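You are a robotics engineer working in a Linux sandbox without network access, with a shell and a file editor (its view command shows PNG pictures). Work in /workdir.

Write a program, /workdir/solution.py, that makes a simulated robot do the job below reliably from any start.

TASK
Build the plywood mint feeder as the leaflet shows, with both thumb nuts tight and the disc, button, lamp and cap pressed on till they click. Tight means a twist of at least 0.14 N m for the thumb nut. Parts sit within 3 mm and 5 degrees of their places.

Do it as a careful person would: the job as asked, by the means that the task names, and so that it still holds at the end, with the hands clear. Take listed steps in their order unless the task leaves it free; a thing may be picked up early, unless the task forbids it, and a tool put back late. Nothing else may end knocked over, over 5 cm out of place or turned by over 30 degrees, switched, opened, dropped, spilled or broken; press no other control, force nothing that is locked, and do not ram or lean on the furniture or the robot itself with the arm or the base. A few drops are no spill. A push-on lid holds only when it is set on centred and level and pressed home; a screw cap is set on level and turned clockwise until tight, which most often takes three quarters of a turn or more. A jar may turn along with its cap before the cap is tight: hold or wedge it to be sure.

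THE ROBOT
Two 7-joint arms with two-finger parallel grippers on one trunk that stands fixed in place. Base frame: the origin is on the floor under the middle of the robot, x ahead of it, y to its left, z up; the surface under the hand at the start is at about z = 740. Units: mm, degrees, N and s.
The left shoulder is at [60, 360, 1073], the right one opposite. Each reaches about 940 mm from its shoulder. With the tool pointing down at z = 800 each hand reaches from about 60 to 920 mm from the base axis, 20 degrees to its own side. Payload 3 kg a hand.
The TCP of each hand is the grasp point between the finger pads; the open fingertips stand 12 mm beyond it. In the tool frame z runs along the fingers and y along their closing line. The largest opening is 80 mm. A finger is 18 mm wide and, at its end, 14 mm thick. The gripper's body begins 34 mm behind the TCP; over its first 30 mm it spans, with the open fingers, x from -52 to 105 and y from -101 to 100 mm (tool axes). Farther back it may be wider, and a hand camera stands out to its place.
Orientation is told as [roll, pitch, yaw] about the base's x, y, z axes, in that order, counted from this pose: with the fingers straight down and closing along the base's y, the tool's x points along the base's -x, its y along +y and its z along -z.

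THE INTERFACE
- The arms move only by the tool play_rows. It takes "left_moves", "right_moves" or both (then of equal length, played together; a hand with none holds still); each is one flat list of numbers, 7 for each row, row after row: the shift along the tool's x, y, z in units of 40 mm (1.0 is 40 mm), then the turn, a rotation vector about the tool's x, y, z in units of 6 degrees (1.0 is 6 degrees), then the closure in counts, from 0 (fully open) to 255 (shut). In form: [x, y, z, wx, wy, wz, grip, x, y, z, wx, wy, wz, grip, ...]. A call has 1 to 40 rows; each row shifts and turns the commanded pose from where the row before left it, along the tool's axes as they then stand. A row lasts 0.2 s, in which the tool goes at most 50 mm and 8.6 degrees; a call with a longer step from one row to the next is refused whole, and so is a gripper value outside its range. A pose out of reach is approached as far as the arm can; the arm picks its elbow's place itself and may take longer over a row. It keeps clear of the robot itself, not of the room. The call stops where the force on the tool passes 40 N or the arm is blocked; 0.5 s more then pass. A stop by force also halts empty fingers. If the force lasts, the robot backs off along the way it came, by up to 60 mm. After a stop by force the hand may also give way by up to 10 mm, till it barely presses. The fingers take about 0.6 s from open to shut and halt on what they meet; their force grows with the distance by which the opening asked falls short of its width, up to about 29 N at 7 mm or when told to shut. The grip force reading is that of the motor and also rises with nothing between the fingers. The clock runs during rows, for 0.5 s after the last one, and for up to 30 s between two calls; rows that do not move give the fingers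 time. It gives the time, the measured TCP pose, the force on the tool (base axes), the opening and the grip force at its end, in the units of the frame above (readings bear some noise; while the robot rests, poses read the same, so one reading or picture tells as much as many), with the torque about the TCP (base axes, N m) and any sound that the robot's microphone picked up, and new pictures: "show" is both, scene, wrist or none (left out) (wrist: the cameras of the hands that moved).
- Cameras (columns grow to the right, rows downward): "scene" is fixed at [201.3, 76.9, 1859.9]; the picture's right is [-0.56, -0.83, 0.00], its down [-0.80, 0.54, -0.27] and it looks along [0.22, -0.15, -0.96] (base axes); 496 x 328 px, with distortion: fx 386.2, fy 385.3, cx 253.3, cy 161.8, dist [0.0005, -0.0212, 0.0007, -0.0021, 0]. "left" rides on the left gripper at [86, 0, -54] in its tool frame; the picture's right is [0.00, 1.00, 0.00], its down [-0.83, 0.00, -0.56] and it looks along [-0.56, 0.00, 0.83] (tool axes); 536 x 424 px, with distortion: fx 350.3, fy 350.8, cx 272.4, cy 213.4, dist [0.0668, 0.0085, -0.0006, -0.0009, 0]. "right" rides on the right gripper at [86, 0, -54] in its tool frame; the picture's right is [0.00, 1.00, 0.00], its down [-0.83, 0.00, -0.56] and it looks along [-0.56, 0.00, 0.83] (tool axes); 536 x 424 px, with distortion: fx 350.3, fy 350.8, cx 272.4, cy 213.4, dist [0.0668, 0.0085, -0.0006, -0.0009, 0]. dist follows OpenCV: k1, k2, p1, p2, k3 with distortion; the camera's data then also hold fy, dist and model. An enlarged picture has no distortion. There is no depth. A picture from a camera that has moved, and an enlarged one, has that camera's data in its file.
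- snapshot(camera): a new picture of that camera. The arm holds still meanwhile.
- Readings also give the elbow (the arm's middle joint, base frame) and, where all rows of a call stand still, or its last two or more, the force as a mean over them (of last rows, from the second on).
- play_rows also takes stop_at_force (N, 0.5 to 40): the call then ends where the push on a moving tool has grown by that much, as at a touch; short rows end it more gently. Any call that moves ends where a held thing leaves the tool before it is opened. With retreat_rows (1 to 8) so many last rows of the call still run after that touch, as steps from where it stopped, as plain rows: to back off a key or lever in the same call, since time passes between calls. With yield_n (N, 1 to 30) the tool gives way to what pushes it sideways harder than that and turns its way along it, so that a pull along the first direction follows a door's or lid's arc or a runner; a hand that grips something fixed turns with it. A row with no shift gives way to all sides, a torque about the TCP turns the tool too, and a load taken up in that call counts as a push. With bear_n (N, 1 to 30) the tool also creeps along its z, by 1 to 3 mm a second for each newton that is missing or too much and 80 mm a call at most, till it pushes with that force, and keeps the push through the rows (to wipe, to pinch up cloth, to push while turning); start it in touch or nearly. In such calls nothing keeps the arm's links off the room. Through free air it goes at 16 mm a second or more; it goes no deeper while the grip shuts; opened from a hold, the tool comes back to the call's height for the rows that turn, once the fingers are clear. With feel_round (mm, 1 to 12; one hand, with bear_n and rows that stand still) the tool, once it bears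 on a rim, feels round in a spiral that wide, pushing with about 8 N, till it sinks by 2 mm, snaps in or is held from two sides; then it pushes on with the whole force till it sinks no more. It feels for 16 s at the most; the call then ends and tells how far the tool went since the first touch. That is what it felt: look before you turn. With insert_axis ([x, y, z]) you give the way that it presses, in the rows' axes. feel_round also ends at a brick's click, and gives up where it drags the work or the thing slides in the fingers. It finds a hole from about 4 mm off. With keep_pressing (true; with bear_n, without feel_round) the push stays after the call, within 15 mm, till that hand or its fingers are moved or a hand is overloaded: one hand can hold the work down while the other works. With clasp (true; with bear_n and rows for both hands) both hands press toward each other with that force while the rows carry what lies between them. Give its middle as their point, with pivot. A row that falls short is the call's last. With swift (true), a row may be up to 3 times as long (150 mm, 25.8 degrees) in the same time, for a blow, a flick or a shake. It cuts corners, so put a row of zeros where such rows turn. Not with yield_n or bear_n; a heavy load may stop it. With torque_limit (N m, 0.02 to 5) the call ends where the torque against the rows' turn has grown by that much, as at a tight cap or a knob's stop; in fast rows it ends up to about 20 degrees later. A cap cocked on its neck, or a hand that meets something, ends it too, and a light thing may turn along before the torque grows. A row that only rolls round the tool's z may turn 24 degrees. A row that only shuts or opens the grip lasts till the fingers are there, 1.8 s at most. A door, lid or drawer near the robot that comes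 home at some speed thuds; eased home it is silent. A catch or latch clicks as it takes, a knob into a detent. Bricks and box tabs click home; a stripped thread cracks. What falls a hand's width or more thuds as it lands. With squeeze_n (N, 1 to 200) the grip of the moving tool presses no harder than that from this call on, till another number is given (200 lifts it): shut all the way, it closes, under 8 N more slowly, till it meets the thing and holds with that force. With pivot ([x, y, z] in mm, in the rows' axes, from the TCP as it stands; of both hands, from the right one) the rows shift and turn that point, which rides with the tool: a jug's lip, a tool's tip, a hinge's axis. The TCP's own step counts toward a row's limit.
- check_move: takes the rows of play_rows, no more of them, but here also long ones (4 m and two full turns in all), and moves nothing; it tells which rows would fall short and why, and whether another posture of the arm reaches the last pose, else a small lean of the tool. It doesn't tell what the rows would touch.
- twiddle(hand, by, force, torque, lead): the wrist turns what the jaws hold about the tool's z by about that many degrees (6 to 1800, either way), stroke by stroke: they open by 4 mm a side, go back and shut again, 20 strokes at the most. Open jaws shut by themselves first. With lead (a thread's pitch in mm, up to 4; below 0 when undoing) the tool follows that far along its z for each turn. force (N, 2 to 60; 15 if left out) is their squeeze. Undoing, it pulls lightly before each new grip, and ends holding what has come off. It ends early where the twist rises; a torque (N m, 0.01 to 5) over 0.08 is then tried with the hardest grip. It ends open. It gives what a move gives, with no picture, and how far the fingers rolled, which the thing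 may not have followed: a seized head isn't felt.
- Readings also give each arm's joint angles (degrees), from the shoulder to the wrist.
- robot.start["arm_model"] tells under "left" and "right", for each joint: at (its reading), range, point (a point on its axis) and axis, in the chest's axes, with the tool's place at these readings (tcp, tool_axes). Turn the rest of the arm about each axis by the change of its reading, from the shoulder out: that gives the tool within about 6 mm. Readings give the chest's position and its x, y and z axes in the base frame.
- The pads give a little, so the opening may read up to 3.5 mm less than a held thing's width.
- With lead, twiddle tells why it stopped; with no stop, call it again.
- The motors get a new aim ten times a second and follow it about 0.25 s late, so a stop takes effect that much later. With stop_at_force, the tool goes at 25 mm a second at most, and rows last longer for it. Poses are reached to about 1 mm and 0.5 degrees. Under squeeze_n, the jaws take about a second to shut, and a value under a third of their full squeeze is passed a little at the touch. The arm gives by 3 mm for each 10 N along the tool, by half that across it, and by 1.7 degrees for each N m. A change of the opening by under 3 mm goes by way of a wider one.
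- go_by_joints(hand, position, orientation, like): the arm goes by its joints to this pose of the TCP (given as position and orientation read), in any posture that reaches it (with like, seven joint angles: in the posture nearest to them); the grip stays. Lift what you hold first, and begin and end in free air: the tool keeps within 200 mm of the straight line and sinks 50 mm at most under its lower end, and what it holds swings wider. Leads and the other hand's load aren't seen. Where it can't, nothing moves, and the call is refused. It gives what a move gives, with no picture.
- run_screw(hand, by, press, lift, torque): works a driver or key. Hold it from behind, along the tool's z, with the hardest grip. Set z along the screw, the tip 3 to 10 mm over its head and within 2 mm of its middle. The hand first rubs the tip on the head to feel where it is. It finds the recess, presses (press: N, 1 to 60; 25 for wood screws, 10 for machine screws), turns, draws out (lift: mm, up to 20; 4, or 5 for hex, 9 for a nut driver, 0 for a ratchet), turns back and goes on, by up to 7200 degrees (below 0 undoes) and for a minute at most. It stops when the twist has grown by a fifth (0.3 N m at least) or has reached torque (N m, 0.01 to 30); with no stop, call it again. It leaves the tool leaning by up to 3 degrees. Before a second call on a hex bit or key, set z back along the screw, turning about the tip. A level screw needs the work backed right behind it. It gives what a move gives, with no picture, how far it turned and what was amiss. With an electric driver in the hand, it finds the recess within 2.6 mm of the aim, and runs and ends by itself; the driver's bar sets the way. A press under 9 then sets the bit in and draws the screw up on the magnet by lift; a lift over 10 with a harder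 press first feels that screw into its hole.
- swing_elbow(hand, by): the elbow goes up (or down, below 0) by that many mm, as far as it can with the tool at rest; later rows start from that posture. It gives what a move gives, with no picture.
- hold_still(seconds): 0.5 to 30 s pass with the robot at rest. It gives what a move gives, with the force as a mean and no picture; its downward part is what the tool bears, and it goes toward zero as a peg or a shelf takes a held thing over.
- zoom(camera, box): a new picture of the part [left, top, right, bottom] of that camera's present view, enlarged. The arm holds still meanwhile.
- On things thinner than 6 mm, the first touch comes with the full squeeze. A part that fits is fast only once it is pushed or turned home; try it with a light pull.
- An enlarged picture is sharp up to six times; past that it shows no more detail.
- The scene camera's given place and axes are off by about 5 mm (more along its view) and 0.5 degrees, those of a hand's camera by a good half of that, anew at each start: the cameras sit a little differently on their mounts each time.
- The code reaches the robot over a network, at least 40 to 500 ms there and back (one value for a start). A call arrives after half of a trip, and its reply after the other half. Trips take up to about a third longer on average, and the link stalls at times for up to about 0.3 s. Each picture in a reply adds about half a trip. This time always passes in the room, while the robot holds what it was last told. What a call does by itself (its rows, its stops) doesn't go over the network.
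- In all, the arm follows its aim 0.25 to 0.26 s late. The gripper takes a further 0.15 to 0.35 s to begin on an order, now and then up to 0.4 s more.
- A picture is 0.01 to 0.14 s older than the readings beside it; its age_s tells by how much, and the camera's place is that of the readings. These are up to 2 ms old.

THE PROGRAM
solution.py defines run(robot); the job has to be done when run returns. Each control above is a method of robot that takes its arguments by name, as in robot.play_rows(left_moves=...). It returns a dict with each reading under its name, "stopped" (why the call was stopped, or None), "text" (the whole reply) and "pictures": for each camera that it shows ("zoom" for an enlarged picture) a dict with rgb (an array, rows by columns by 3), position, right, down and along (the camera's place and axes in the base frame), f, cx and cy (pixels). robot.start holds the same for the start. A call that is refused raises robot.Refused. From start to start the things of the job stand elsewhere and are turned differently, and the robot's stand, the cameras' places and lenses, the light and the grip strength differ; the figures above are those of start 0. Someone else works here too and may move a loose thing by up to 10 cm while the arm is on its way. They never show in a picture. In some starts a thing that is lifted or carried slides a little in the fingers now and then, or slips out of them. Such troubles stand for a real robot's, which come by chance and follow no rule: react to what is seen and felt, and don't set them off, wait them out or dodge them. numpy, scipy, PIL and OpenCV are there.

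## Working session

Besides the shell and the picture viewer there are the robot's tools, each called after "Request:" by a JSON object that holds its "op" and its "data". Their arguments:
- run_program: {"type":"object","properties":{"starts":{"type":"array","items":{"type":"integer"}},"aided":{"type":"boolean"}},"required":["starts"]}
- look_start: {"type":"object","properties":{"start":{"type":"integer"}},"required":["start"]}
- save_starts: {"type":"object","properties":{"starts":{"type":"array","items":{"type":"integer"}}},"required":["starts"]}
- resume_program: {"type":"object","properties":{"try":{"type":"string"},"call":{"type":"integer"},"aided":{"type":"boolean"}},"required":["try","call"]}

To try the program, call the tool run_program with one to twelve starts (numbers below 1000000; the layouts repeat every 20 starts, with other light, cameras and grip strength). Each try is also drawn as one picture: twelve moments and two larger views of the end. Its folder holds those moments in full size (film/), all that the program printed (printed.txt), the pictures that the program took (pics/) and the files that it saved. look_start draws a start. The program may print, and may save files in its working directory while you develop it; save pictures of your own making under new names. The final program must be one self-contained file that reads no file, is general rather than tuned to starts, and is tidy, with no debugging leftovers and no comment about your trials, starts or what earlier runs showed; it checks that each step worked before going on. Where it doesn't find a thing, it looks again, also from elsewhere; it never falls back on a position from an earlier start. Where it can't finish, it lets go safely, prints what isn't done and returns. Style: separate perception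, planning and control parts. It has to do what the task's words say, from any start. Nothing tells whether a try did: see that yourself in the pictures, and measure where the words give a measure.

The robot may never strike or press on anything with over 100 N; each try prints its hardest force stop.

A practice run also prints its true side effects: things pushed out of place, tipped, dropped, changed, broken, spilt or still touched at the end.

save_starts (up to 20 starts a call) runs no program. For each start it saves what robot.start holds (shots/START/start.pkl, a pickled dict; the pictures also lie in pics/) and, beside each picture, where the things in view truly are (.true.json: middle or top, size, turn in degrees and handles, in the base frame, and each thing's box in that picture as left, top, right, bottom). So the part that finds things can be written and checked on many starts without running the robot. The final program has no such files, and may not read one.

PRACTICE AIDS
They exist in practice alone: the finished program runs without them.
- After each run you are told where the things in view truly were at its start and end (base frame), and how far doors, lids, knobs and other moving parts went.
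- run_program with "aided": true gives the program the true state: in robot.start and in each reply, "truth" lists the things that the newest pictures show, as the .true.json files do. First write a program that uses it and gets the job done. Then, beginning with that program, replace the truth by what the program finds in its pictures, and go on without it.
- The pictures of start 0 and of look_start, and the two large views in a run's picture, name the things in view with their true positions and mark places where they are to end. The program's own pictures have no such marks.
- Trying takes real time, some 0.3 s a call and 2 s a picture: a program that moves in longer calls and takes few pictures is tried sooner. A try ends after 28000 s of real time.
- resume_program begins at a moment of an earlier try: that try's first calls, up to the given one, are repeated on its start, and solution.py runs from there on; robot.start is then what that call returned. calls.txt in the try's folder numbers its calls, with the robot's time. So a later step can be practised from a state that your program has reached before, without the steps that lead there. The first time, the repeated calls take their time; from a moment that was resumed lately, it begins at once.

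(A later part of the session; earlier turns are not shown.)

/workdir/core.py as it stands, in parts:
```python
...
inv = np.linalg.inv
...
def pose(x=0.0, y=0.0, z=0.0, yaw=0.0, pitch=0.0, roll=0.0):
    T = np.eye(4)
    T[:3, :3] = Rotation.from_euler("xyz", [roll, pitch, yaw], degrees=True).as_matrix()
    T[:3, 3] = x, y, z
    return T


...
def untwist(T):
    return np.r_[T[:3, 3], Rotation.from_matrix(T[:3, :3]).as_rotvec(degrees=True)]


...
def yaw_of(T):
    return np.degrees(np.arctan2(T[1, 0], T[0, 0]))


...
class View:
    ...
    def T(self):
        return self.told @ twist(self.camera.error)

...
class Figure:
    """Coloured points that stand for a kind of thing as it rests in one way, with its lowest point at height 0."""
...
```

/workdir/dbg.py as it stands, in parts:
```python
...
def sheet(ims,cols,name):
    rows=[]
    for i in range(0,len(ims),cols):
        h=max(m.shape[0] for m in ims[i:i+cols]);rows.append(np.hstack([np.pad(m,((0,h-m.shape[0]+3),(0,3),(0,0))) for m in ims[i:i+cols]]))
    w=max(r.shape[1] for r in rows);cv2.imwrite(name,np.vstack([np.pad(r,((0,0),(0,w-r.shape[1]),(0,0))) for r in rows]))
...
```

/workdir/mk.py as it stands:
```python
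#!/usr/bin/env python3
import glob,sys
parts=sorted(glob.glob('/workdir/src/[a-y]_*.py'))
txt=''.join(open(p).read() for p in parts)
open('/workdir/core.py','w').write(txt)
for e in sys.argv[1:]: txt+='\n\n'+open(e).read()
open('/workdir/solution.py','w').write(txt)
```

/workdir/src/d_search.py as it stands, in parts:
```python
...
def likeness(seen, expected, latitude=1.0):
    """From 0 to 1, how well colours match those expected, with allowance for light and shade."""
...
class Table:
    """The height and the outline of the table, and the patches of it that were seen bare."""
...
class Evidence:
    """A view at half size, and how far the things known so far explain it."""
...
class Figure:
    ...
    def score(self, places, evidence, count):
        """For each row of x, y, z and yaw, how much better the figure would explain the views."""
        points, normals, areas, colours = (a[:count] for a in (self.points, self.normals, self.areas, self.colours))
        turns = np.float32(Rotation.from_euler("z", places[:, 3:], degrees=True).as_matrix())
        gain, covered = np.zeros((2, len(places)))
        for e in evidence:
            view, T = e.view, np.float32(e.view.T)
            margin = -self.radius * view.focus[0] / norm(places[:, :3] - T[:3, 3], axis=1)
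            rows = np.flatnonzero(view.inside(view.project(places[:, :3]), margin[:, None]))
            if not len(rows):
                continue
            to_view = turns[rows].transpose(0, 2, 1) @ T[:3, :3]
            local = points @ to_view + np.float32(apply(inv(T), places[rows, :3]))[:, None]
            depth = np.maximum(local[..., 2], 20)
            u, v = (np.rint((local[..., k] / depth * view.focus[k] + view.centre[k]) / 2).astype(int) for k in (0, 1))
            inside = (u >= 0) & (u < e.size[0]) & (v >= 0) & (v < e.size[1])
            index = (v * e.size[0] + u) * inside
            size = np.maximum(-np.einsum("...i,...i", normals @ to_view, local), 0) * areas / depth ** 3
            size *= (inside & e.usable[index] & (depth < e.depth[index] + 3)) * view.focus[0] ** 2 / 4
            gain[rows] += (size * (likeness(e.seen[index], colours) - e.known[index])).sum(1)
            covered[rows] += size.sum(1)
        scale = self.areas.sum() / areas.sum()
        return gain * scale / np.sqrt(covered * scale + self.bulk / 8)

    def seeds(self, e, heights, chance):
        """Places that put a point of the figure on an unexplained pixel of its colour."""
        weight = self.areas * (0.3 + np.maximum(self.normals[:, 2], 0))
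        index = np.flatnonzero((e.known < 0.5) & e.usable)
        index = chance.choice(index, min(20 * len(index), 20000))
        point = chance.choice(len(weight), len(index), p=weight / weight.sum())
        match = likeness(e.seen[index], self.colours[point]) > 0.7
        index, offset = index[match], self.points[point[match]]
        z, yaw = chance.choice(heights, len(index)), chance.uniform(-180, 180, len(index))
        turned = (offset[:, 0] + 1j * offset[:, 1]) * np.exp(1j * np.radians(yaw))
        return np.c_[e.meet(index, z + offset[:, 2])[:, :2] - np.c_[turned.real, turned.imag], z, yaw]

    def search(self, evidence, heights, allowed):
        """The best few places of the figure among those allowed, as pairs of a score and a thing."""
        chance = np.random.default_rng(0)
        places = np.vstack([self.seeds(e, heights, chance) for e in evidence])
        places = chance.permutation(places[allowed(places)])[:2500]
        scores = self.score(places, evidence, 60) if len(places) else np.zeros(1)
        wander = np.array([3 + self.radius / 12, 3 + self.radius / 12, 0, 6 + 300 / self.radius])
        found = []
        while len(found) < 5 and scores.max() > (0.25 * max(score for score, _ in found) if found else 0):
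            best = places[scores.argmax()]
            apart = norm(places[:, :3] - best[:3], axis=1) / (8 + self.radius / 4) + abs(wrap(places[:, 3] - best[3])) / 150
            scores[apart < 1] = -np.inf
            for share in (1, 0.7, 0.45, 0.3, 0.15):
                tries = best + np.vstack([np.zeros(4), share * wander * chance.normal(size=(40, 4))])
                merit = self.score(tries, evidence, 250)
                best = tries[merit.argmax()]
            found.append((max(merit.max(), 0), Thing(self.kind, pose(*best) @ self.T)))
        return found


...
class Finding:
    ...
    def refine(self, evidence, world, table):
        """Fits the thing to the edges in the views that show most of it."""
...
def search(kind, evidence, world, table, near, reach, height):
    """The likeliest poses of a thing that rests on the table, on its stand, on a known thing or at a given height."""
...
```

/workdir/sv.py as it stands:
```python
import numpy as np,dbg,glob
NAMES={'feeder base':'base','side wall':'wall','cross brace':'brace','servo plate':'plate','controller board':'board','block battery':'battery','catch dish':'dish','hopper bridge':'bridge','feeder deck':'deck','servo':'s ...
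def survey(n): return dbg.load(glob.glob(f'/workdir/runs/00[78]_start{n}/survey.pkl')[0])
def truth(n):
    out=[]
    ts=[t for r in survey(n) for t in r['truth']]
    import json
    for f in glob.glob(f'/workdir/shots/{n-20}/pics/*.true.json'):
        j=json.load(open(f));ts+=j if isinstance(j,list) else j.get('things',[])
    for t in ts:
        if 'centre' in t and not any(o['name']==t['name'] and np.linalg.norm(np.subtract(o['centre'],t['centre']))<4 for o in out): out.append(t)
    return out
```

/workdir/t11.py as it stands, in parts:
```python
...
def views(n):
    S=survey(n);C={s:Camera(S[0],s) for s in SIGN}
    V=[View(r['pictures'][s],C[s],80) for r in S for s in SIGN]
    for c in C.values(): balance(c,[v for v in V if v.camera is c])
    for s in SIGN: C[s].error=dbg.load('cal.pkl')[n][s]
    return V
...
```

```bash
cd /workdir; python3 - <<'EOF'
p='src/d_search.py';s=open(p).read()
s=s.replace("""        index = np.flatnonzero((e.known < 0.5) & e.usable)
        index = chance.choice(index, min(20 * len(index), 20000))
""","""        _, patch = cv2.connectedComponents(np.uint8((e.known < 0.5) & e.usable).reshape(e.size[::-1]))
        patch = patch.ravel()
        share = (patch > 0) / np.sqrt(np.bincount(patch)[patch] + self.bulk / 8) + 1e-12
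        index = chance.choice(len(patch), min(20 * np.count_nonzero(patch), 20000), p=share / share.sum())
""")
s=s.replace("""            for share in (1, 0.7, 0.45, 0.3, 0.15):
                tries = best + np.vstack([np.zeros(4), share * wander * chance.normal(size=(40, 4))])
                merit = self.score(tries, evidence, 250)
""","""            for share in np.repeat([1, 0.7, 0.45, 0.3, 0.15], 2 if self.radius > 150 else 1):
                tries = best + np.vstack([np.zeros(4), share * wander * chance.normal(size=(40, 4))])
                merit = self.score(tries, evidence, 1200 if self.radius > 150 else 250)
""")
open(p,'w').write(s)
EOF
python3 mk.py dev.py; cat > t20.py <<'EOF'
from t11 import *
for n in map(int,sys.argv[1:]):
    V=views(n);tb=Table(V,740.);E=[Evidence(v,[],tb) for v in V];t0=time.time()
    f=search('leaflet',E,[],tb,np.zeros(2),np.inf,None)[0];a=f.thing.T.copy();f.refine(E,[],tb)
    print(n,untwist(inv(f.thing.T)@a).round(1),f.thing.T[:2,3].round(),'y%.1f match %.2f %.0fs'%(yaw_of(f.thing.T),f.match,time.time()-t0),flush=True)
EOF
python3 t20.py $(seq 20 29) > p1.txt & python3 t20.py $(seq 30 39); wait; cat p1.txt
```

```text
30 [-9.8  5.1  0.   0.  -0.  -0.6] [847.  22.] y7.9 match 0.51 1s
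31 [-7.4  0.9  0.   0.  -0.   0.3] [655. -86.] y-0.6 match 0.84 2s
32 [16.6 -5.7  0.   0.  -0.   8. ] [660. -94.] y7.1 match 0.83 2s
33 [28.9 -8.2  0.  -0.  -0.   7. ] [ 756. -107.] y7.1 match 0.75 2s
34 [-9.1  3.  -0.   0.  -0.  -1.2] [854.  41.] y9.8 match 0.53 1s
35 [ -7.7 -14.6   0.   -0.   -0.    0.2] [682.  84.] y-4.2 match 0.81 2s
36 [-6.7  4.3  0.  -0.  -0.  -0.6] [ 755. -103.] y4.1 match 0.73 2s
37 [-9.1  1.3  0.   0.  -0.  -0.4] [794. 110.] y0.2 match 0.58 1s
38 [-6.7  4.7  0.  -0.  -0.   0.3] [693. -26.] y3.7 match 0.68 2s
39 [-7.7 -2.6  0.   0.  -0.   0.1] [758.  59.] y-9.4 match 0.71 2s
20 [-5.8  1.   0.  -0.  -0.  -0.4] [ 695. -140.] y-2.7 match 0.79 2s
21 [-8.1  4.9 -0.  -0.  -0.   0.3] [745.   9.] y-1.0 match 0.69 2s
22 [-4.8  5.5 -0.   0.   0.   0.3] [849. -14.] y3.7 match 0.49 1s
23 [-8.3  5.2  0.   0.  -0.   0.1] [730. -39.] y0.8 match 0.78 1s
24 [-3.5  5.   0.   0.  -0.  -1.4] [647.  -5.] y3.3 match 0.83 2s
25 [39.3 -9.9  0.  -0.  -0.   8.5] [710.  71.] y-9.4 match 0.77 2s
26 [ 2.1 -2.2 -0.  -0.   0.  -2.9] [725.  32.] y10.7 match 0.11 2s
27 [14.5  2.3 -0.   0.  -0.   1.2] [658. -12.] y-6.4 match 0.82 2s
28 [-6.5  5.   0.   0.  -0.  -0.2] [686.  -4.] y1.0 match 0.79 2s
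29 [-8.2 -0.6  0.  -0.   0.  -0.2] [756.  58.] y-5.7 match 0.71 2s
```

```bash
cd /workdir; python3 - <<'EOF'
p='src/d_search.py';s=open(p).read()
a=s.index("            for share in np.repeat(");b=s.index("            found.append((max(merit.max(), 0)")
s=s[:a]+"""            share, score = 1.0, -np.inf
            while share > 0.15:
                tries = best + np.vstack([np.zeros(4), share * wander * chance.normal(size=(40, 4))])
                merit = self.score(tries, evidence, 1200 if self.radius > 150 else 250)
                share *= 0.95 if merit.max() > max(merit[0], 0) * 1.01 + 0.1 else 0.55
                best, score = tries[merit.argmax()], max(merit.max(), 0)
"""+s[b:]
s=s.replace("found.append((max(merit.max(), 0), Thing","found.append((score, Thing").replace("share, score = 1.0, -np.inf","share = 1.0")
open(p,'w').write(s)
EOF
python3 mk.py dev.py; python3 t20.py $(seq 20 29) > p1.txt & python3 t20.py $(seq 30 39); wait; cat p1.txt
```

```text
30 [-9.2  3.6 -0.   0.  -0.  -1. ] [847.  22.] y7.9 match 0.51 1s
31 [15.8 -1.5  0.   0.  -0.   2.8] [655. -86.] y-0.6 match 0.84 1s
32 [19.1 -0.4  0.   0.  -0.   5.2] [660. -94.] y7.1 match 0.83 1s
33 [-8.4 -0.7  0.  -0.  -0.  -0.7] [ 756. -107.] y7.1 match 0.75 1s
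34 [-10.8   4.6  -0.    0.   -0.    0. ] [854.  41.] y9.8 match 0.53 2s
35 [ 28.5 -15.7  -0.   -0.    0.    5.2] [697.  74.] y0.9 match 0.14 2s
36 [-8.5  3.5  0.  -0.  -0.  -0.6] [ 755. -103.] y4.1 match 0.73 1s
37 [-6.4  0.8  0.   0.  -0.  -0.2] [794. 110.] y0.2 match 0.58 1s
38 [-6.2  2.5  0.  -0.  -0.  -0.3] [693. -26.] y3.7 match 0.68 1s
39 [  8.3 -13.2   0.   -0.   -0.    3.6] [758.  59.] y-9.4 match 0.71 1s
20 [-8.4 -6.2  0.  -0.  -0.   0.7] [ 695. -140.] y-2.7 match 0.79 2s
21 [-8.5  2.4 -0.   0.  -0.  -0.1] [745.   9.] y-1.0 match 0.69 2s
22 [-8.8  4.6 -0.   0.   0.   0.2] [849. -14.] y3.6 match 0.49 1s
23 [-7.6  5.8  0.   0.  -0.  -1.4] [730. -39.] y0.8 match 0.78 2s
24 [-2.8  5.9  0.   0.  -0.  -1.7] [647.  -5.] y3.3 match 0.83 2s
25 [-6.7  4.9  0.  -0.  -0.  -0.7] [710.  71.] y-9.4 match 0.77 1s
26 [-7.4  1.4 -0.   0.  -0.  -0.1] [688.  60.] y-6.8 match 0.78 2s
27 [-6.4  3.3 -0.   0.  -0.   0. ] [658. -12.] y-6.4 match 0.82 1s
28 [ 7.8 -0.7 -0.   0.   0.   1.7] [721. -17.] y12.9 match 0.09 1s
29 [-9.8 -2.   0.  -0.   0.   0. ] [756.  58.] y-5.7 match 0.71 1s
```

```bash
cd /workdir; cat > t21.py <<'EOF'
from t11 import *
ims=[]
for n in (28,35):
    V=views(n);tb=Table(V,740.);E=[Evidence(v,[],tb) for v in V];F=Figure('leaflet',np.eye(4))
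    T={28:pose(686,-4,740,1),35:pose(682,84,740,-4.2)}[n]@inv(F.T)
    print(F.score(np.array([[*T[:3,3],yaw_of(T)]]),E,1200))
    for f in search('leaflet',E,[],tb,np.zeros(2),np.inf,None): print(f.merit,f.thing.T[:2,3],yaw_of(f.thing.T))
    for e in E[:4]:
        im=np.clip(e.seen*1.3,0,255).astype(np.uint8);im[~e.usable]//=3;ims.append(cv2.resize(im.reshape(*e.size[::-1],3)[:,:,::-1],None,fx=1.5,fy=1.5))
dbg.sheet(ims,4,'v/a.png')
EOF
python3 t21.py
```

```text
[115.76]
122.50073898153896 [728.66 -15.61] 14.58370777563063
77.86036636494339 [880.61 150.23] -87.23866128625954
64.02679566840082 [869.6  236.38] -76.03124698152462
[117.68]
122.65636736849022 [725.76  59.15] 6.0914877871498945
81.89030885889966 [822.82 -41.46] 54.8564170760066
58.836985674786945 [913.77 101.57] -119.04306569985303
```

View /workdir/v/a.png

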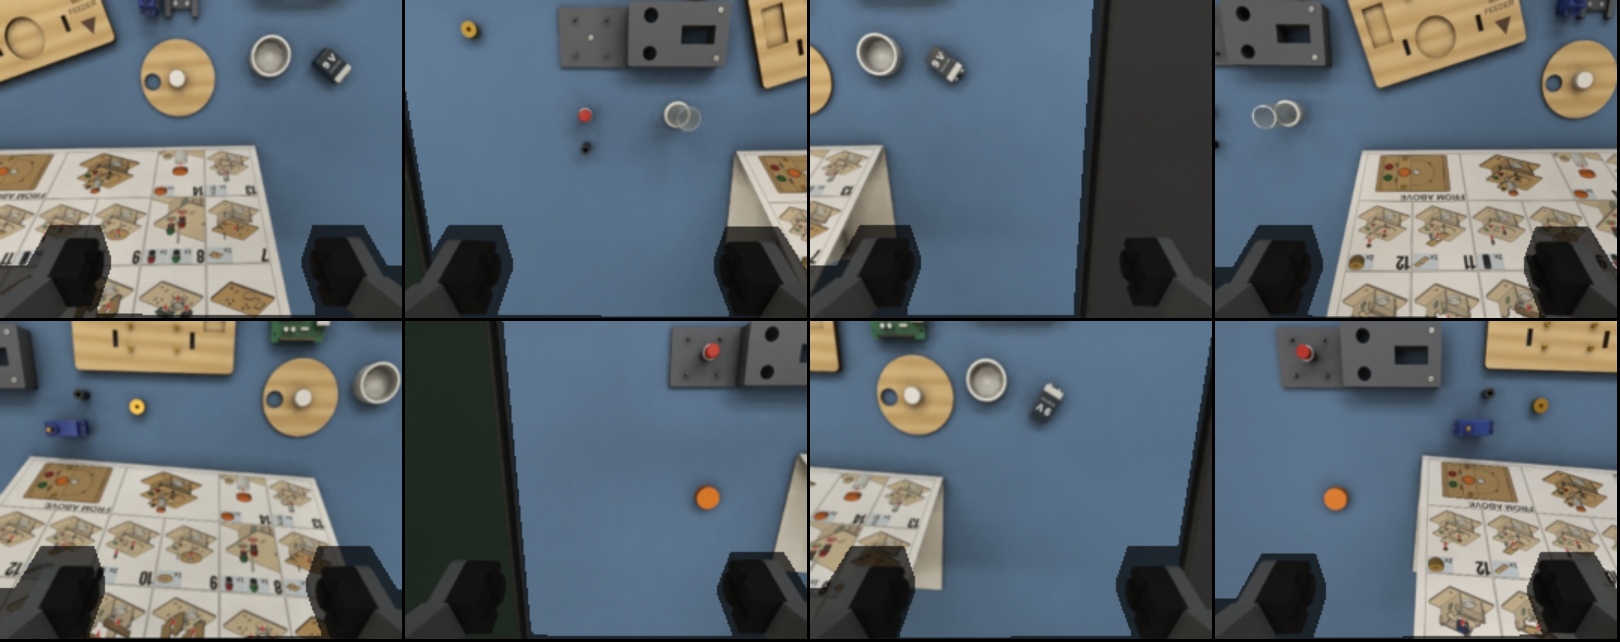

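```bash
cd /workdir; python3 - <<'EOF'
p='src/d_search.py';s=open(p).read()
s=s.replace("""            gain[rows] += (size * (likeness(e.seen[index], colours) - e.known[index])).sum(1)
""","""            known = e.known[index]
            gain[rows] += (size * (np.maximum(likeness(e.seen[index], colours), printed * (1 - known)) - known)).sum(1)
""")
s=s.replace("""        gain, covered = np.zeros((2, len(places)))
""","""        printed = self.kind == "leaflet"
        gain, covered = np.zeros((2, len(places)))
""")
open(p,'w').write(s)
EOF
python3 mk.py dev.py; python3 t20.py $(seq 20 29) > p1.txt & python3 t20.py $(seq 30 39); wait; cat p1.txt
```

```text
30 [-9.6  7.1  0.   0.  -0.  -0.8] [847.  22.] y7.9 match 0.51 1s
31 [-7.3 -4.4  0.   0.  -0.   0.4] [655. -86.] y-0.6 match 0.84 1s
32 [-6.6 -1.6 -0.   0.  -0.   0.5] [660. -94.] y7.1 match 0.83 1s
33 [-9.3  2.6  0.  -0.  -0.   0.1] [ 756. -107.] y7.1 match 0.75 1s
34 [-10.7   4.3  -0.    0.   -0.   -0.5] [854.  41.] y9.8 match 0.53 1s
35 [ -7.1 -12.9   0.   -0.   -0.    0.5] [682.  84.] y-4.2 match 0.81 1s
36 [-7.7 -4.1  0.  -0.  -0.  -0.5] [ 755. -103.] y4.1 match 0.73 1s
37 [-8.2 -3.7  0.   0.  -0.   0.5] [794. 109.] y0.2 match 0.58 1s
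38 [-6.9  4.1  0.  -0.  -0.  -0.1] [692. -26.] y3.8 match 0.65 1s
39 [-6.3 -7.8  0.   0.  -0.  -0.1] [758.  59.] y-9.4 match 0.71 2s
20 [-7.4 -5.5  0.  -0.  -0.   0.2] [ 695. -140.] y-2.7 match 0.79 1s
21 [-8.8  3.  -0.   0.  -0.  -0.3] [745.   9.] y-1.0 match 0.69 2s
22 [-11.1   2.1  -0.    0.    0.   -0. ] [849. -14.] y3.6 match 0.49 1s
23 [-9.5  1.8  0.   0.  -0.   0.5] [730. -39.] y0.9 match 0.78 2s
24 [-4.2 -0.8  0.   0.  -0.  -1.1] [647.  -5.] y3.3 match 0.83 2s
25 [ -7.8 -10.9   0.   -0.   -0.    0.4] [710.  71.] y-9.4 match 0.77 2s
26 [-7.4  0.  -0.   0.  -0.   0.4] [688.  60.] y-6.8 match 0.78 2s
27 [-5.  -2.7 -0.   0.  -0.  -0.3] [658. -12.] y-6.4 match 0.82 2s
28 [-5.7 -3.6  0.   0.  -0.  -0. ] [686.  -4.] y1.0 match 0.79 1s
29 [-7.5 -1.   0.  -0.   0.  -0.7] [756.  58.] y-5.7 match 0.71 1s
```

Request:
{"op": "run_program", "data": {"starts": [40,43], "aided": true}}

```text
start 40: the program ran to its end; ended at 388 s after 174 calls; force stops 0; side effects: none; picture: runs/018_start40/film.png
truly, at the start (base frame, mm): feeder base middle [480.0, -39.0, 751.0], turned -94.0 degrees; side wall middle [370.0, 175.0, 790.0], turned -90.0 degrees; cross brace middle [338.0, 305.0, 758.0], turned -90.0 degrees; side wall middle [370.0, 125.0, 790.0], turned -90.0 degrees; cross brace middle [382.0, 305.0, 758.0], turned -90.0 degrees; servo plate middle [460.0, 305.0, 759.0], turned -90.0 degrees; controller board middle [489.0, 150.0, 756.0], turned -101.0 degrees; block battery middle [524.0, 308.0, 749.0], turned 94.0 degrees; catch dish middle [624.0, -6.0, 750.0], turned -93.0 degrees; hopper bridge middle [332.0, -40.0, 759.0], turned 0.0 degrees; feeder deck middle [385.0, -290.0, 785.0], turned -90.0 degrees; servo middle [455.0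, -452.0, 766.0], turned -151.0 degrees; spacer middle [649.0, -255.0, 752.0], turned 100.0 degrees; spacer middle [289.0, -86.0, 752.0], turned 11.0 degrees; hopper tube middle [628.0, -367.0, 782.0], turned 48.0 degrees; start button middle [632.0, -434.0, 756.0], turned -32.0 degrees
truly, at the end (base frame, mm): feeder base middle [478.0, -39.0, 751.0], turned -94.0 degrees; side wall middle [370.0, 175.0, 790.0], turned -90.0 degrees; cross brace middle [338.0, 305.0, 758.0], turned -90.0 degrees; side wall middle [370.0, 125.0, 790.0], turned -90.0 degrees; cross brace middle [382.0, 305.0, 758.0], turned -90.0 degrees; servo plate middle [460.0, 305.0, 759.0], turned -90.0 degrees; controller board middle [489.0, 150.0, 756.0], turned -101.0 degrees; block battery middle [484.0, 38.0, 756.0], turned -94.0 degrees; catch dish middle [443.0, -26.0, 757.0], turned -151.0 degrees; hopper bridge middle [332.0, -40.0, 759.0], turned 0.0 degrees; feeder deck middle [385.0, -290.0, 785.0], turned -90.0 degrees; servo middle [455.0, -452.0, 766.0], turned -151.0 degrees; spacer middle [649.0, -255.0, 752.0], turned 100.0 degrees; spacer middle [289.0, -86.0, 752.0], turned 11.0 degrees; hopper tube middle [628.0, -367.0, 782.0], turned 48.0 degrees; start button middle [632.0, -434.0, 756.0], turned -32.0 degrees
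Taking up the battery again: the battery is not where it was.
Taking up the battery again: the battery is not where it was.
Taking up the battery again: the battery is not where it was.
Taking up the battery again: the battery is not where it was.
Taking up the battery again: the battery is not where it was.
Taking up the battery again: the battery is not where it was.
Taking up the battery again: the battery is not where it was.
Taking up the battery again: the battery is not where it was.
Taking up the board again: the board is not where it was.
Taking up the board again: the board is not where it was.
Taking up the board again: the board is not where it was.
Taking up the board again: the board is not where it was.
Taking up the board again: the board is not where it was.
Taking up the board again: the board is not where it was.
Taking up the board again: the board is not where it was.
Taking up the board again: the board is not where it was.
Taking up the board again: the board is not where it was.
Taking up the board again: the board is not where it was.
Stopped: the board could not be fitted.  Not done: board, wall, wall, brace, brace, plate, servo, deck, button, lamp, disc, spacer, spacer, bridge, nut, nut, tube, cap.
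calls 174 clock 388 real 483 cpu 148

start 43: the program ran to its end; ended at 296 s after 118 calls; force stops 0; side effects: none; picture: runs/018_start43/film.png
truly, at the start (base frame, mm): feeder base middle [511.0, -73.0, 751.0], turned -92.0 degrees; side wall middle [420.0, 125.0, 790.0], turned -90.0 degrees; cross brace middle [388.0, 255.0, 758.0], turned -90.0 degrees; side wall middle [420.0, 75.0, 790.0], turned -90.0 degrees; cross brace middle [432.0, 255.0, 758.0], turned -90.0 degrees; servo plate middle [510.0, 255.0, 759.0], turned -90.0 degrees; controller board middle [556.0, 119.0, 756.0], turned 89.0 degrees; block battery middle [600.0, 333.0, 749.0], turned 80.0 degrees; catch dish middle [678.0, 222.0, 750.0], turned 107.0 degrees; hopper bridge middle [382.0, -90.0, 759.0], turned 0.0 degrees; feeder deck middle [435.0, -340.0, 785.0], turned -90.0 degrees; servo middle [731.0, -332.0, 766.0], turned -139.0 degrees; spacer middle [353.0, -480.0, 752.0], turned 124.0 degrees; spacer middle [654.0, -213.0, 752.0], turned -46.0 degrees; hopper tube middle [662.0, -69.0, 782.0], turned -141.0 degrees; start button middle [540.0, -512.0, 756.0], turned 126.0 degrees
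truly, at the end (base frame, mm): feeder base middle [510.0, -73.0, 751.0], turned -92.0 degrees; side wall middle [420.0, 125.0, 790.0], turned -90.0 degrees; cross brace middle [388.0, 255.0, 758.0], turned -90.0 degrees; side wall middle [420.0, 75.0, 790.0], turned -90.0 degrees; cross brace middle [432.0, 255.0, 758.0], turned -90.0 degrees; servo plate middle [510.0, 255.0, 759.0], turned -90.0 degrees; controller board middle [556.0, 119.0, 756.0], turned 89.0 degrees; block battery middle [512.0, 5.0, 756.0], turned -92.0 degrees; catch dish middle [474.0, -62.0, 757.0], turned 61.0 degrees; hopper bridge middle [382.0, -90.0, 759.0], turned 0.0 degrees; feeder deck middle [435.0, -340.0, 785.0], turned -90.0 degrees; servo middle [731.0, -332.0, 766.0], turned -139.0 degrees; spacer middle [353.0, -480.0, 752.0], turned 124.0 degrees; spacer middle [654.0, -213.0, 752.0], turned -46.0 degrees; hopper tube middle [662.0, -69.0, 782.0], turned -141.0 degrees; start button middle [540.0, -512.0, 756.0], turned 126.0 degrees
Taking up the board again: the board is not where it was.
Taking up the board again: the board is not where it was.
Taking up the board again: the board is not where it was.
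Taking up the board again: the board is not where it was.
Taking up the board again: the board is not where it was.
Taking up the board again: the board is not where it was.
Taking up the board again: the board is not where it was.
Taking up the board again: the board is not where it was.
Taking up the board again: the board is not where it was.
Taking up the board again: the board is not where it was.
Stopped: the board could not be fitted.  Not done: board, wall, wall, brace, brace, plate, servo, deck, button, lamp, disc, spacer, spacer, bridge, nut, nut, tube, cap.
calls 118 clock 296 real 371 cpu 137
```

```bash
cd /workdir; cut -c1-230 runs/018_start40/log.txt | head -170
```

```text
> get_bearings()
  #1 3s   L11 [ 663.    90.5 1070.8] F[-0.9  0.3 -0.5] M[-0.02 -0.01 -0.05] w80.0 j7 24 R11 [ 661.7 -471.5 1069.2] F[ 0.3 -0.1  0.5] M[-0.01  0.02 -0.01] w80.1 j7 -10 {'show': 'wrist'}   
  #2 5s   L9 [ 662.9  281.1 1070.1] F[-0.8  1.   0.1] M[-0.05  0.   -0.01] w80.0 j7 7 R9 [ 662.3 -277.8 1068.5] F[-0.8 -0.3  0.4] M[ 0.05 -0.02 -0.02] w80.1 j7 7 {'show': 'wrist'}   
  #3 8s   L9 [ 661.4  469.8 1067.4] F[ 0.2  0.  -0.7] M[-0.01  0.02  0.  ] w80.0 j7 -9 R9 [ 662.8  -90.8 1071.1] F[ 0.2  1.  -1.1] M[-0.01  0.   -0.05] w80.1 j7 24 {'show': 'wrist'}   
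  #4 11s   L12 [ 410.2  468.9 1059.4] F[-0.6  0.  -0.4] M[ 0.   -0.04 -0.01] w80.0 j7 -11 R12 [ 411.4  -90.2 1057.1] F[-0.3  0.4 -0.7] M[ 0.01 -0.05  0.03] w80.1 j7 26 {'show': 'wrist'}   
  #5 14s   L9 [ 410.9  281.6 1057.3] F[0.  0.4 0.3] M[ 0.06 -0.03 -0.05] w80.0 j7 7 R9 [ 412.5 -279.8 1058.5] F[ 0.  -0.3 -0.7] M[-0.01 -0.01  0.02] w80.1 j7 8 {'show': 'wrist'}   
  #6 16s   L9 [ 411.2   88.6 1058.2] F[-0.3 -0.6 -0.1] M[ 0.01  0.01 -0.02] w80.0 j7 26 R9 [ 409.6 -472.  1057.4] F[-0.5  1.   0.6] M[ 0.04  0.   -0.01] w80.1 j7 -10 {'show': 'wrist'}   
    = find(leaflet, [Evidence,Evidence,Evidence,Evidence..12], [], Table) -> Finding leaflet(694.9 -143.6 740.4 y-2.7 t0.0) match 0.69 cpu3.6
    = find(base, [Evidence,Evidence,Evidence,Evidence..12], [leaflet(694.9 -143.6 740.4 y-2.7 t0.0)], Table) -> Finding base(479.4 -39.4 740.0 y-93.6 t0.0) match 0.50 cpu5.3
    = find(deck, [Evidence,Evidence,Evidence,Evidence..12], [leaflet(694.9 -143.6 740.4 y-2.7 t0.0),base(479.4 -39.4 740.0 y-93.6 t0.0)], Table) -> Finding deck(385.2 -290.1 762.0 y-90.0 t0.0) match 0.84 cpu7.6
  = sketch([view1,view2,view3,view4..12]) -> None 
      leaflet(694.9 -143.6 740.4 y-2.7 t0.0) 
      base(479.4 -39.4 740.0 y-93.6 t0.0) belief-truth [-0.59 -0.37 -0.  ] yaw 0.4
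      deck(385.2 -290.1 762.0 y-90.0 t0.0) belief-truth [ 0.22 -0.09 -0.4 ] yaw -0.0
      deck riser(385.2 -290.1 740.0 y-90.0 t0.0) 
 missing ['holder', 'wall', 'disc', 'bridge', 'plate', 'brace', 'board', 'dish', 'cap', 'servo', 'tube', 'battery', 'nut', 'button', 'lamp', 'spacer'] cpu19.5
  #7 39s   R8 [ 340.  -638.6 1046.9] F[-0.5 -0.5  0.5] M[-0.01 -0.02 -0.01] w80.1 j7 -33    
  #8 42s   L10 [471.6 -46.9 960.6] F[-0.6  0.8  0. ] M[ 0.03 -0.01  0.02] w80.0 j7 69    
  #10 46s   L18 [465.4 -16.3 881.3] F[-0.4 -0.3  0.3] M[0.02 0.05 0.02] w80.0 j7 -6    
  #12 50s   L14 [516.5  -8.5 956.2] F[ 0.3 -0.4 -0.6] M[-0.04 -0.02 -0.01] w80.0 j7 -82    
  #14 53s   L12 [471.  -37.4 884.9] F[0.7 0.3 0.4] M[0.   0.01 0.03] w80.0 j7 -112    
  #16 60s   L31 [ 340.5  640.9 1047.8] F[0.3 0.  0.4] M[0.02 0.01 0.01] w80.0 j7 -46    
  #17 65s   R21 [475.  -27.7 962.1] F[-0.7  0.8  0.4] M[ 0.01  0.02 -0.01] w80.1 j7 76    
  #19 70s   R21 [465.3 -64.6 881.4] F[ 0.   0.4 -0.3] M[0.03 0.04 0.03] w80.1 j7 -16    
  #21 73s   R12 [503.3 -80.3 956.3] F[ 0.3 -0.3 -0.1] M[ 0.01 -0.05  0.03] w80.1 j7 -73    
  #23 77s   R15 [471.8 -43.5 884.1] F[0.4 0.5 1.3] M[0.01 0.02 0.01] w80.1 j7 -122    
  = calibrate([[base(479.4 -39.4 740.0 y-93.6 t0.0),view8],[base(479.4 -39.4 740.0 y-93.6 t0.0),view11],[base(479.4 -39.4 740.0 y-93.6 t0.0),view13],[base(479.4 -39.4 740.0 y-93.6 t0.0),view14]..13], [leaflet(694.9 -143.6 740.4 y-
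    = find(leaflet, [Evidence,Evidence,Evidence,Evidence..14], [], Table) -> Finding leaflet(695.3 -139.6 740.8 y-2.6 t0.0) match 0.83 cpu3.4
    = find(base, [Evidence,Evidence,Evidence,Evidence..14], [leaflet(695.3 -139.6 740.8 y-2.6 t0.0)], Table) -> Finding base(480.2 -38.9 740.4 y-93.7 t0.0) match 0.94 cpu6.8
    = find(deck, [Evidence,Evidence,Evidence,Evidence..14], [leaflet(695.3 -139.6 740.8 y-2.6 t0.0),base(480.2 -38.9 740.4 y-93.7 t0.0)], Table) -> Finding deck(385.7 -289.9 762.4 y-90.0 t0.0) match 0.87 cpu6.2
    = find(holder, [Evidence,Evidence,Evidence,Evidence..14], [leaflet(695.3 -139.6 740.8 y-2.6 t0.0),base(480.2 -38.9 740.4 y-93.7 t0.0),deck(385.7 -289.9 762.4 y-90.0 t0.0),deck riser(385.7 -289.9 740.4 y-90.0 t0.0)], Table) -> 
    = find(wall, [Evidence,Evidence,Evidence,Evidence..14], [leaflet(695.3 -139.6 740.8 y-2.6 t0.0),base(480.2 -38.9 740.4 y-93.7 t0.0),deck(385.7 -289.9 762.4 y-90.0 t0.0),deck riser(385.7 -289.9 740.4 y-90.0 t0.0)..5], Table) ->
    = find(wall, [Evidence,Evidence,Evidence,Evidence..14], [leaflet(695.3 -139.6 740.8 y-2.6 t0.0),base(480.2 -38.9 740.4 y-93.7 t0.0),deck(385.7 -289.9 762.4 y-90.0 t0.0),deck riser(385.7 -289.9 740.4 y-90.0 t0.0)..6], Table) ->
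    = find(disc, [Evidence,Evidence,Evidence,Evidence..14], [leaflet(695.3 -139.6 740.8 y-2.6 t0.0),base(480.2 -38.9 740.4 y-93.7 t0.0),deck(385.7 -289.9 762.4 y-90.0 t0.0),deck riser(385.7 -289.9 740.4 y-90.0 t0.0)..8], Table) ->
    = find(bridge, [Evidence,Evidence,Evidence,Evidence..14], [leaflet(695.3 -139.6 740.8 y-2.6 t0.0),base(480.2 -38.9 740.4 y-93.7 t0.0),deck(385.7 -289.9 762.4 y-90.0 t0.0),deck riser(385.7 -289.9 740.4 y-90.0 t0.0)..9], Table) 
    = find(plate, [Evidence,Evidence,Evidence,Evidence..14], [leaflet(695.3 -139.6 740.8 y-2.6 t0.0),base(480.2 -38.9 740.4 y-93.7 t0.0),deck(385.7 -289.9 762.4 y-90.0 t0.0),deck riser(385.7 -289.9 740.4 y-90.0 t0.0)..11], Table) 
    = find(brace, [Evidence,Evidence,Evidence,Evidence..14], [leaflet(695.3 -139.6 740.8 y-2.6 t0.0),base(480.2 -38.9 740.4 y-93.7 t0.0),deck(385.7 -289.9 762.4 y-90.0 t0.0),deck riser(385.7 -289.9 740.4 y-90.0 t0.0)..13], Table) 
    = find(brace, [Evidence,Evidence,Evidence,Evidence..14], [leaflet(695.3 -139.6 740.8 y-2.6 t0.0),base(480.2 -38.9 740.4 y-93.7 t0.0),deck(385.7 -289.9 762.4 y-90.0 t0.0),deck riser(385.7 -289.9 740.4 y-90.0 t0.0)..14], Table) 
    = find(board, [Evidence,Evidence,Evidence,Evidence..14], [leaflet(695.3 -139.6 740.8 y-2.6 t0.0),base(480.2 -38.9 740.4 y-93.7 t0.0),deck(385.7 -289.9 762.4 y-90.0 t0.0),deck riser(385.7 -289.9 740.4 y-90.0 t0.0)..16], Table) 
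    = find(dish, [Evidence,Evidence,Evidence,Evidence..14], [leaflet(695.3 -139.6 740.8 y-2.6 t0.0),base(480.2 -38.9 740.4 y-93.7 t0.0),deck(385.7 -289.9 762.4 y-90.0 t0.0),deck riser(385.7 -289.9 740.4 y-90.0 t0.0)..18], Table) -
    = find(cap, [Evidence,Evidence,Evidence,Evidence..14], [leaflet(695.3 -139.6 740.8 y-2.6 t0.0),base(480.2 -38.9 740.4 y-93.7 t0.0),deck(385.7 -289.9 762.4 y-90.0 t0.0),deck riser(385.7 -289.9 740.4 y-90.0 t0.0)..19], Table) ->
    = find(servo, [Evidence,Evidence,Evidence,Evidence..14], [leaflet(695.3 -139.6 740.8 y-2.6 t0.0),base(480.2 -38.9 740.4 y-93.7 t0.0),deck(385.7 -289.9 762.4 y-90.0 t0.0),deck riser(385.7 -289.9 740.4 y-90.0 t0.0)..20], Table) 
    = find(tube, [Evidence,Evidence,Evidence,Evidence..14], [leaflet(695.3 -139.6 740.8 y-2.6 t0.0),base(480.2 -38.9 740.4 y-93.7 t0.0),deck(385.7 -289.9 762.4 y-90.0 t0.0),deck riser(385.7 -289.9 740.4 y-90.0 t0.0)..21], Table) -
    = find(battery, [Evidence,Evidence,Evidence,Evidence..14], [leaflet(695.3 -139.6 740.8 y-2.6 t0.0),base(480.2 -38.9 740.4 y-93.7 t0.0),deck(385.7 -289.9 762.4 y-90.0 t0.0),deck riser(385.7 -289.9 740.4 y-90.0 t0.0)..22], Table
    = find(nut, [Evidence,Evidence,Evidence,Evidence..14], [leaflet(695.3 -139.6 740.8 y-2.6 t0.0),base(480.2 -38.9 740.4 y-93.7 t0.0),deck(385.7 -289.9 762.4 y-90.0 t0.0),deck riser(385.7 -289.9 740.4 y-90.0 t0.0)..23], Table) ->
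    = find(nut, [Evidence,Evidence,Evidence,Evidence..14], [leaflet(695.3 -139.6 740.8 y-2.6 t0.0),base(480.2 -38.9 740.4 y-93.7 t0.0),deck(385.7 -289.9 762.4 y-90.0 t0.0),deck riser(385.7 -289.9 740.4 y-90.0 t0.0)..24], Table) ->
    = find(button, [Evidence,Evidence,Evidence,Evidence..14], [leaflet(695.3 -139.6 740.8 y-2.6 t0.0),base(480.2 -38.9 740.4 y-93.7 t0.0),deck(385.7 -289.9 762.4 y-90.0 t0.0),deck riser(385.7 -289.9 740.4 y-90.0 t0.0)..25], Table)
    > closer([ 632.82 -433.98  756.05])
      #25 110s   R14 [ 627.7 -432.4  897.7] F[ 0.2  0.  -0.4] M[-0.02  0.   -0.02] w80.1 j7 -142    
    < closer [view21]
    = find(button, [Evidence,Evidence,Evidence,Evidence..15], [leaflet(695.3 -139.6 740.8 y-2.6 t0.0),base(480.2 -38.9 740.4 y-93.7 t0.0),deck(385.7 -289.9 762.4 y-90.0 t0.0),deck riser(385.7 -289.9 740.4 y-90.0 t0.0)..25], Table)
    = find(lamp, [Evidence,Evidence,Evidence,Evidence..15], [leaflet(695.3 -139.6 740.8 y-2.6 t0.0),base(480.2 -38.9 740.4 y-93.7 t0.0),deck(385.7 -289.9 762.4 y-90.0 t0.0),deck riser(385.7 -289.9 740.4 y-90.0 t0.0)..26], Table) -
    = find(spacer, [Evidence,Evidence,Evidence,Evidence..15], [leaflet(695.3 -139.6 740.8 y-2.6 t0.0),base(480.2 -38.9 740.4 y-93.7 t0.0),deck(385.7 -289.9 762.4 y-90.0 t0.0),deck riser(385.7 -289.9 740.4 y-90.0 t0.0)..27], Table)
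    = find(spacer, [Evidence,Evidence,Evidence,Evidence..15], [leaflet(695.3 -139.6 740.8 y-2.6 t0.0),base(480.2 -38.9 740.4 y-93.7 t0.0),deck(385.7 -289.9 762.4 y-90.0 t0.0),deck riser(385.7 -289.9 740.4 y-90.0 t0.0)..28], Table)
  = take_stock([view1,view2,view3,view4..14], method) -> None 
      leaflet(695.3 -139.6 740.8 y-2.6 t0.0) 
      base(480.2 -38.9 740.4 y-93.7 t0.0) belief-truth [0.21 0.11 0.45] yaw 0.3
      deck(385.7 -289.9 762.4 y-90.0 t0.0) belief-truth [0.74 0.08 0.05] yaw 0.0
      deck riser(385.7 -289.9 740.4 y-90.0 t0.0) 
      holder(535.8 -265.1 740.4 y0.1 t0.0) 
      wall(370.6 124.8 743.4 y-90.0 t0.0) belief-truth [ 0.59 -0.15  0.45] yaw 0.0
      wall(370.7 174.8 743.4 y90.0 t0.0) belief-truth [ 0.71 -0.2   0.45] yaw 0.0
      wall rack(370.6 149.4 740.4 y90.0 t0.0) 
      disc(625.9 156.4 740.4 y-116.6 t0.0) 
      bridge(332.6 -39.9 756.4 y-180.0 t0.0) belief-truth [0.64 0.07 0.45] yaw 0.0
      plate riser(332.6 -39.9 740.4 y-90.0 t0.0) 
      plate(460.6 304.6 756.4 y-90.1 t0.0) belief-truth [ 0.58 -0.38  0.45] yaw -0.1
      plate riser(460.6 304.6 740.4 y-90.1 t0.0) 
      brace(382.3 305.0 743.4 y-90.0 t0.0) belief-truth [ 0.35 -0.05  0.45] yaw 0.0
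      brace(338.8 304.8 743.4 y90.1 t0.0) belief-truth [ 0.81 -0.19  0.45] yaw 0.1
      brace rack(360.6 304.5 740.4 y90.1 t0.0) 
      board(489.2 149.3 750.4 y-101.2 t0.0) belief-truth [ 0.17 -0.68  0.45] yaw -0.2
      board riser(489.2 149.3 740.4 y-101.2 t0.0) 
      dish(624.4 -5.4 740.4 y177.5 t0.0) belief-truth [0.4  0.61 0.5 ] yaw -89.5
      cap(638.4 -91.9 740.4 y-135.7 t0.0) 
      servo(455.3 -451.4 740.4 y-151.9 t0.0) belief-truth [0.35 0.62 0.65] yaw -0.9
      tube(628.4 -366.9 740.4 y-47.2 t0.0) belief-truth [0.42 0.06 0.95] yaw 84.8
      battery(523.6 307.8 740.4 y93.7 t0.0) belief-truth [-0.45 -0.3  -0.25] yaw -0.3
      nut(591.8 -467.3 740.4 y-141.6 t0.0) 
      nut(376.7 -410.5 740.4 y-127.0 t0.0) 
      button(632.4 -433.5 740.4 y62.1 t0.0) belief-truth [0.38 0.46 0.05] yaw -85.9
      lamp(281.8 -176.0 740.4 y-75.8 t0.0) 
      spacer(649.7 -254.4 740.4 y178.7 t0.0) belief-truth [0.75 0.58 0.95] yaw 78.7
      spacer(289.6 -85.7 740.4 y-32.1 t0.0) belief-truth [0.57 0.32 0.95] yaw -43.1
 missing [] cpu75.5
> carry_out(step:dish)
  = room_later(Scene, battery(523.6 307.8 740.4 y93.7 t0.0), step:battery) -> 8.00  cpu0.0
  > feasible([])
  = room_later(Scene, board(489.2 149.3 750.4 y-101.2 t0.0), step:board) -> 8.00  cpu0.0
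  > feasible([])
  = room_later(Scene, wall(370.6 124.8 743.4 y-90.0 t0.0), step:wall) -> 8.00  cpu0.0
  > feasible([])
  = room_later(Scene, wall(370.7 174.8 743.4 y90.0 t0.0), step:wall) -> 8.00  cpu0.0
  > feasible([])
  = room_later(Scene, brace(338.8 304.8 743.4 y90.1 t0.0), step:brace) -> 4.00  cpu0.0
  > feasible([])
  = room_later(Scene, brace(382.3 305.0 743.4 y-90.0 t0.0), step:brace) -> 4.00  cpu0.0
  > feasible([])
  = room_later(Scene, plate(460.6 304.6 756.4 y-90.1 t0.0), step:plate) -> 8.00  cpu0.0
  > feasible([])
  = room_later(Scene, servo(455.3 -451.4 740.4 y-151.9 t0.0), step:servo) -> 8.00  cpu0.0
  > feasible([])
  = room_later(Scene, deck(385.7 -289.9 762.4 y-90.0 t0.0), step:deck) -> 8.00  cpu0.0
  > feasible([])
  = room_later(Scene, button(632.4 -433.5 740.4 y62.1 t0.0), step:button) -> 8.00  cpu0.0
  > feasible([])
  = room_later(Scene, lamp(281.8 -176.0 740.4 y-75.8 t0.0), step:lamp) -> 8.00  cpu0.0
  > feasible([])
  = room_later(Scene, disc(625.9 156.4 740.4 y-116.6 t0.0), step:disc) -> 8.00  cpu0.0
  > feasible([])
  = room_later(Scene, spacer(289.6 -85.7 740.4 y-32.1 t0.0), step:spacer) -> 8.00  cpu0.0
  > feasible([])
  = room_later(Scene, spacer(649.7 -254.4 740.4 y178.7 t0.0), step:spacer) -> 8.00  cpu0.1
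  > feasible([])
  = room_later(Scene, bridge(332.6 -39.9 756.4 y-180.0 t0.0), step:bridge) -> 4.10  cpu0.2
  > feasible([])
  = room_later(Scene, nut(376.7 -410.5 740.4 y-127.0 t0.0), step:nut) -> 8.00  cpu0.1
  > feasible([])
  = room_later(Scene, nut(591.8 -467.3 740.4 y-141.6 t0.0), step:nut) -> 8.00  cpu0.1
  > feasible([])
  = room_later(Scene, tube(628.4 -366.9 740.4 y-47.2 t0.0), step:tube) -> 8.00  cpu0.0
  > feasible([])
  = room_later(Scene, cap(638.4 -91.9 740.4 y-135.7 t0.0), step:cap) -> 0.00  cpu2.2
    = seatings(Scene, cap(660.0 320.0 740.4 y90.0 t0.0), step:cap, [leaflet(695.3 -139.6 740.8 y-2.6 t0.0),deck riser(385.7 -289.9 740.4 y-90.0 t0.0),holder(535.8 -265.1 740.4 y0.1 t0.0),wall rack(370.6 149.4 740.4 y90.0 t0.0)..28
  = relocations(Scene, cap(638.4 -91.9 740.4 y-135.7 t0.0), step:cap, [leaflet(695.3 -139.6 740.8 y-2.6 t0.0),base(480.2 -38.9 740.4 y-93.7 t0.0),deck(385.7 -289.9 762.4 y-90.0 t0.0),deck riser(385.7 -289.9 740.4 y-90.0 t0.0)..29]
  > feasible([way[cap left w34 gap46 room8.0 c1.6 lean0 (660.0 320.0 740.4 y90.0 t0.0)],way[cap left w34 gap46 room8.0 c1.6 lean0 (660.0 320.0 740.4 y120.0 t0.0)],way[cap left w34 gap46 room8.0 c1.6 lean0 (660.0 320.0 740.4 y150.0
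    #27 132s   R26 [ 339.5 -639.3 1049.7] F[ 0.2 -0.5  0.2] M[ 0.01  0.01 -0.02] w80.1 j7 -43    
    #28 132s check_move     every row is in reach
  < feasible way[cap left w34 gap46 room8.0 c1.6 lean0 (660.0 320.0 740.4 y90.0 t0.0)]
  > relocate(way[cap left w34 gap46 room8.0 c1.6 lean0 (660.0 320.0 740.4 y90.0 t0.0)])
    > take(way[cap left w34 gap46 room8.0 c1.6 lean0 (660.0 320.0 740.4 y90.0 t0.0)])
      #29 140s   L32 [638.8 -91.6 813.9] F[-1.  -0.6 -0.6] M[ 0.02 -0.02  0.03] w80.0 j7 34    
      = sight(cap(638.4 -91.9 740.4 y-135.7 t0.0), view22, 110) -> True (638.6 -91.7 740.4 y-135.9 t0.0)  cpu0.4
      > grasp(cap(638.6 -91.7 740.4 y-135.9 t0.0), Grip, 45.90)
        #31 143s   L5 [639.2 -91.7 753.9] F[ 0.6 -0.8  0.3] M[-0.04  0.01  0.  ] w46.1 j7 34 {'stop_at_force': 6}   
        #32 145s   L1 [639.2 -91.7 753.8] F[-0.5 -0.6  0.3] M[-0.01 -0.01 -0.01] w33.0 j7 34    
        #33 147s   L3 [639.2 -92.6 784.7] F[ 0.2 -0.2 -0.7] M[ 0.03  0.01 -0.01] w33.0 j7 34 {'stop_at_force': 12}   
    > set_down(left, (660.0 320.0 740.4 y90.0 t0.0))
      #34 153s   L27 [659.3 321.3 808.9] F[ 0.1  0.1 -0.2] M[-0.01  0.   -0.01] w33.0 j7 -119    
      = sight_held(cap(659.8 321.3 795.8 y90.3 t0.2), view23, False) -> 0.87 (660.1 321.3 797.0 y90.3 t2.4)  cpu0.2
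      > insert((660.0 320.0 740.4 y90.0 t0.0), 12, [6])
        #36 155s   L3 [659.1 319.2 766.8] F[ 0.1  0.3 -0.2] M[-0.01 -0.02  0.01] w32.7 j7 -116 {'stop_at_force': 4}   
        #37 156s   L1 [659.3 320.3 766.7] F[0.2 0.6 0. ] M[0.02 0.   0.03] w32.7 j7 -116 {'stop_at_force': 4}   
        #38 157s   L1 [659.3 320.7 767.6] F[ 1.  -0.4  0.7] M[ 0.02  0.02 -0.03] w32.7 j7 -116 {'stop_at_force': 4}   
        #39 158s   L1 [658.2 319.4 767.7] F[-0.7 -1.3 -0.2] M[ 0.02  0.   -0.01] w32.7 j7 -116 {'stop_at_force': 4}   
        #40 158s   L1 [659.9 319.8 767.6] F[1.1 0.8 0.8] M[-0.01  0.01  0.02] w32.7 j7 -115 {'stop_at_force': 4}   
        #41 161s   L11 [659.8 319.6 753.4] F[0.1 0.1 0.6] M[ 0.05  0.01 -0.03] w32.7 j7 -115 {'stop_at_force': 4} TOUCH  
      < insert True
      > release()
        #42 162s   L1 [659.8 319.6 753.4] F[-1.   0.3  0.1] M[-0.03  0.    0.04] w40.6 j7 -115    
        #43 164s   L6 [658.7 320.7 813.2] F[ 0.  -0.3 -0.1] M[0.02 0.02 0.03] w40.6 j7 -118    
  = seatings(Scene, dish(624.4 -5.4 740.4 y177.5 t0.0), step:dish, [leaflet(695.3 -139.6 740.8 y-2.6 t0.0),base(480.2 -38.9 740.4 y-93.7 t0.0),deck(385.7 -289.9 762.4 y-90.0 t0.0),deck riser(385.7 -289.9 740.4 y-90.0 t0.0)..29]) -
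  > feasible([way[dish left w52 gap64 room8.0 c2.3 lean0 (444.9 -26.6 747.4 y116.3 t0.0)],way[dish right w52 gap64 room8.0 c2.3 lean0 (444.9 -26.6 747.4 y116.3 t0.0)],way[dish left w52 gap64 room8.0 c2.3 lean0 (444.9 -26.6 747.4 y
    #44 164s check_move     every row is in reach
  < feasible way[dish left w52 gap64 room8.0 c2.3 lean0 (444.9 -26.6 747.4 y116.3 t0.0)]
  > assemble(way[dish left w52 gap64 room8.0 c2.3 lean0 (444.9 -26.6 747.4 y116.3 t0.0)], step:dish)
    > take(way[dish left w52 gap64 room8.0 c2.3 lean0 (444.9 -26.6 747.4 y116.3 t0.0)])
      #45 170s   L21 [623.4  -7.2 823.7] F[ 0.2 -1.   0.1] M[ 0.   -0.02 -0.01] w79.8 j7 0    
      = sight(dish(624.4 -5.4 740.4 y177.5 t0.0), view24, 110) -> True (624.7 -5.1 740.4 y176.3 t0.0) belief-truth [0.7  0.93 0.5 ] yaw 89.3 cpu0.5
      > grasp(dish(624.7 -5.1 740.4 y176.3 t0.0), Grip, 63.80)
        #47 174s   L5 [625.9  -4.2 761.2] F[ 0.2  0.5 -0.4] M[-0.05  0.01 -0.01] w63.7 j7 0 {'stop_at_force': 6}   
        #48 174s   L1 [624.3  -4.8 762.5] F[ 0.2  0.9 -0.2] M[ 0.   -0.02 -0.01] w63.7 j7 1 {'stop_at_force': 6}   
        #49 176s   L1 [624.3  -4.9 762.5] F[-0.3 -0.3  0.4] M[-0.04 -0.03  0.02] w50.9 j7 1    
        #50 178s   L3 [625.   -5.6 792.9] F[-0.8  0.6 -0.4] M[-0.02  0.03  0.01] w50.9 j7 1 {'stop_at_force': 12}   
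    > seat(left, step:dish, -150.00)
      #51 181s   L15 [443.9 -26.8 823.5] F[ 0.8 -0.3 -0.3] M[ 0.   -0.02  0.  ] w50.9 j7 -38    
      = sight_held(dish(444.3 -26.5 801.9 y116.6 t0.2), view25, False) -> 0.84 (444.4 -27.5 801.3 y116.5 t0.3) belief-truth [ 0.38 -0.44  0.34] yaw 89.5 cpu0.4
      = sight_feeder(view26, 0.50) -> True base(480.0 -39.5 740.0 y-93.7 t0.0) belief-truth [ 0.02 -0.47 -0.03] yaw 0.3 cpu0.4
      > insert((444.7 -27.2 747.0 y116.3 t0.0), 5.00, [8,12], False)
        #54 185s   L4 [445.1 -26.7 777.4] F[0.4 0.6 0.9] M[-0.05 -0.03  0.  ] w50.9 j7 -35 {'stop_at_force': 4}   
```

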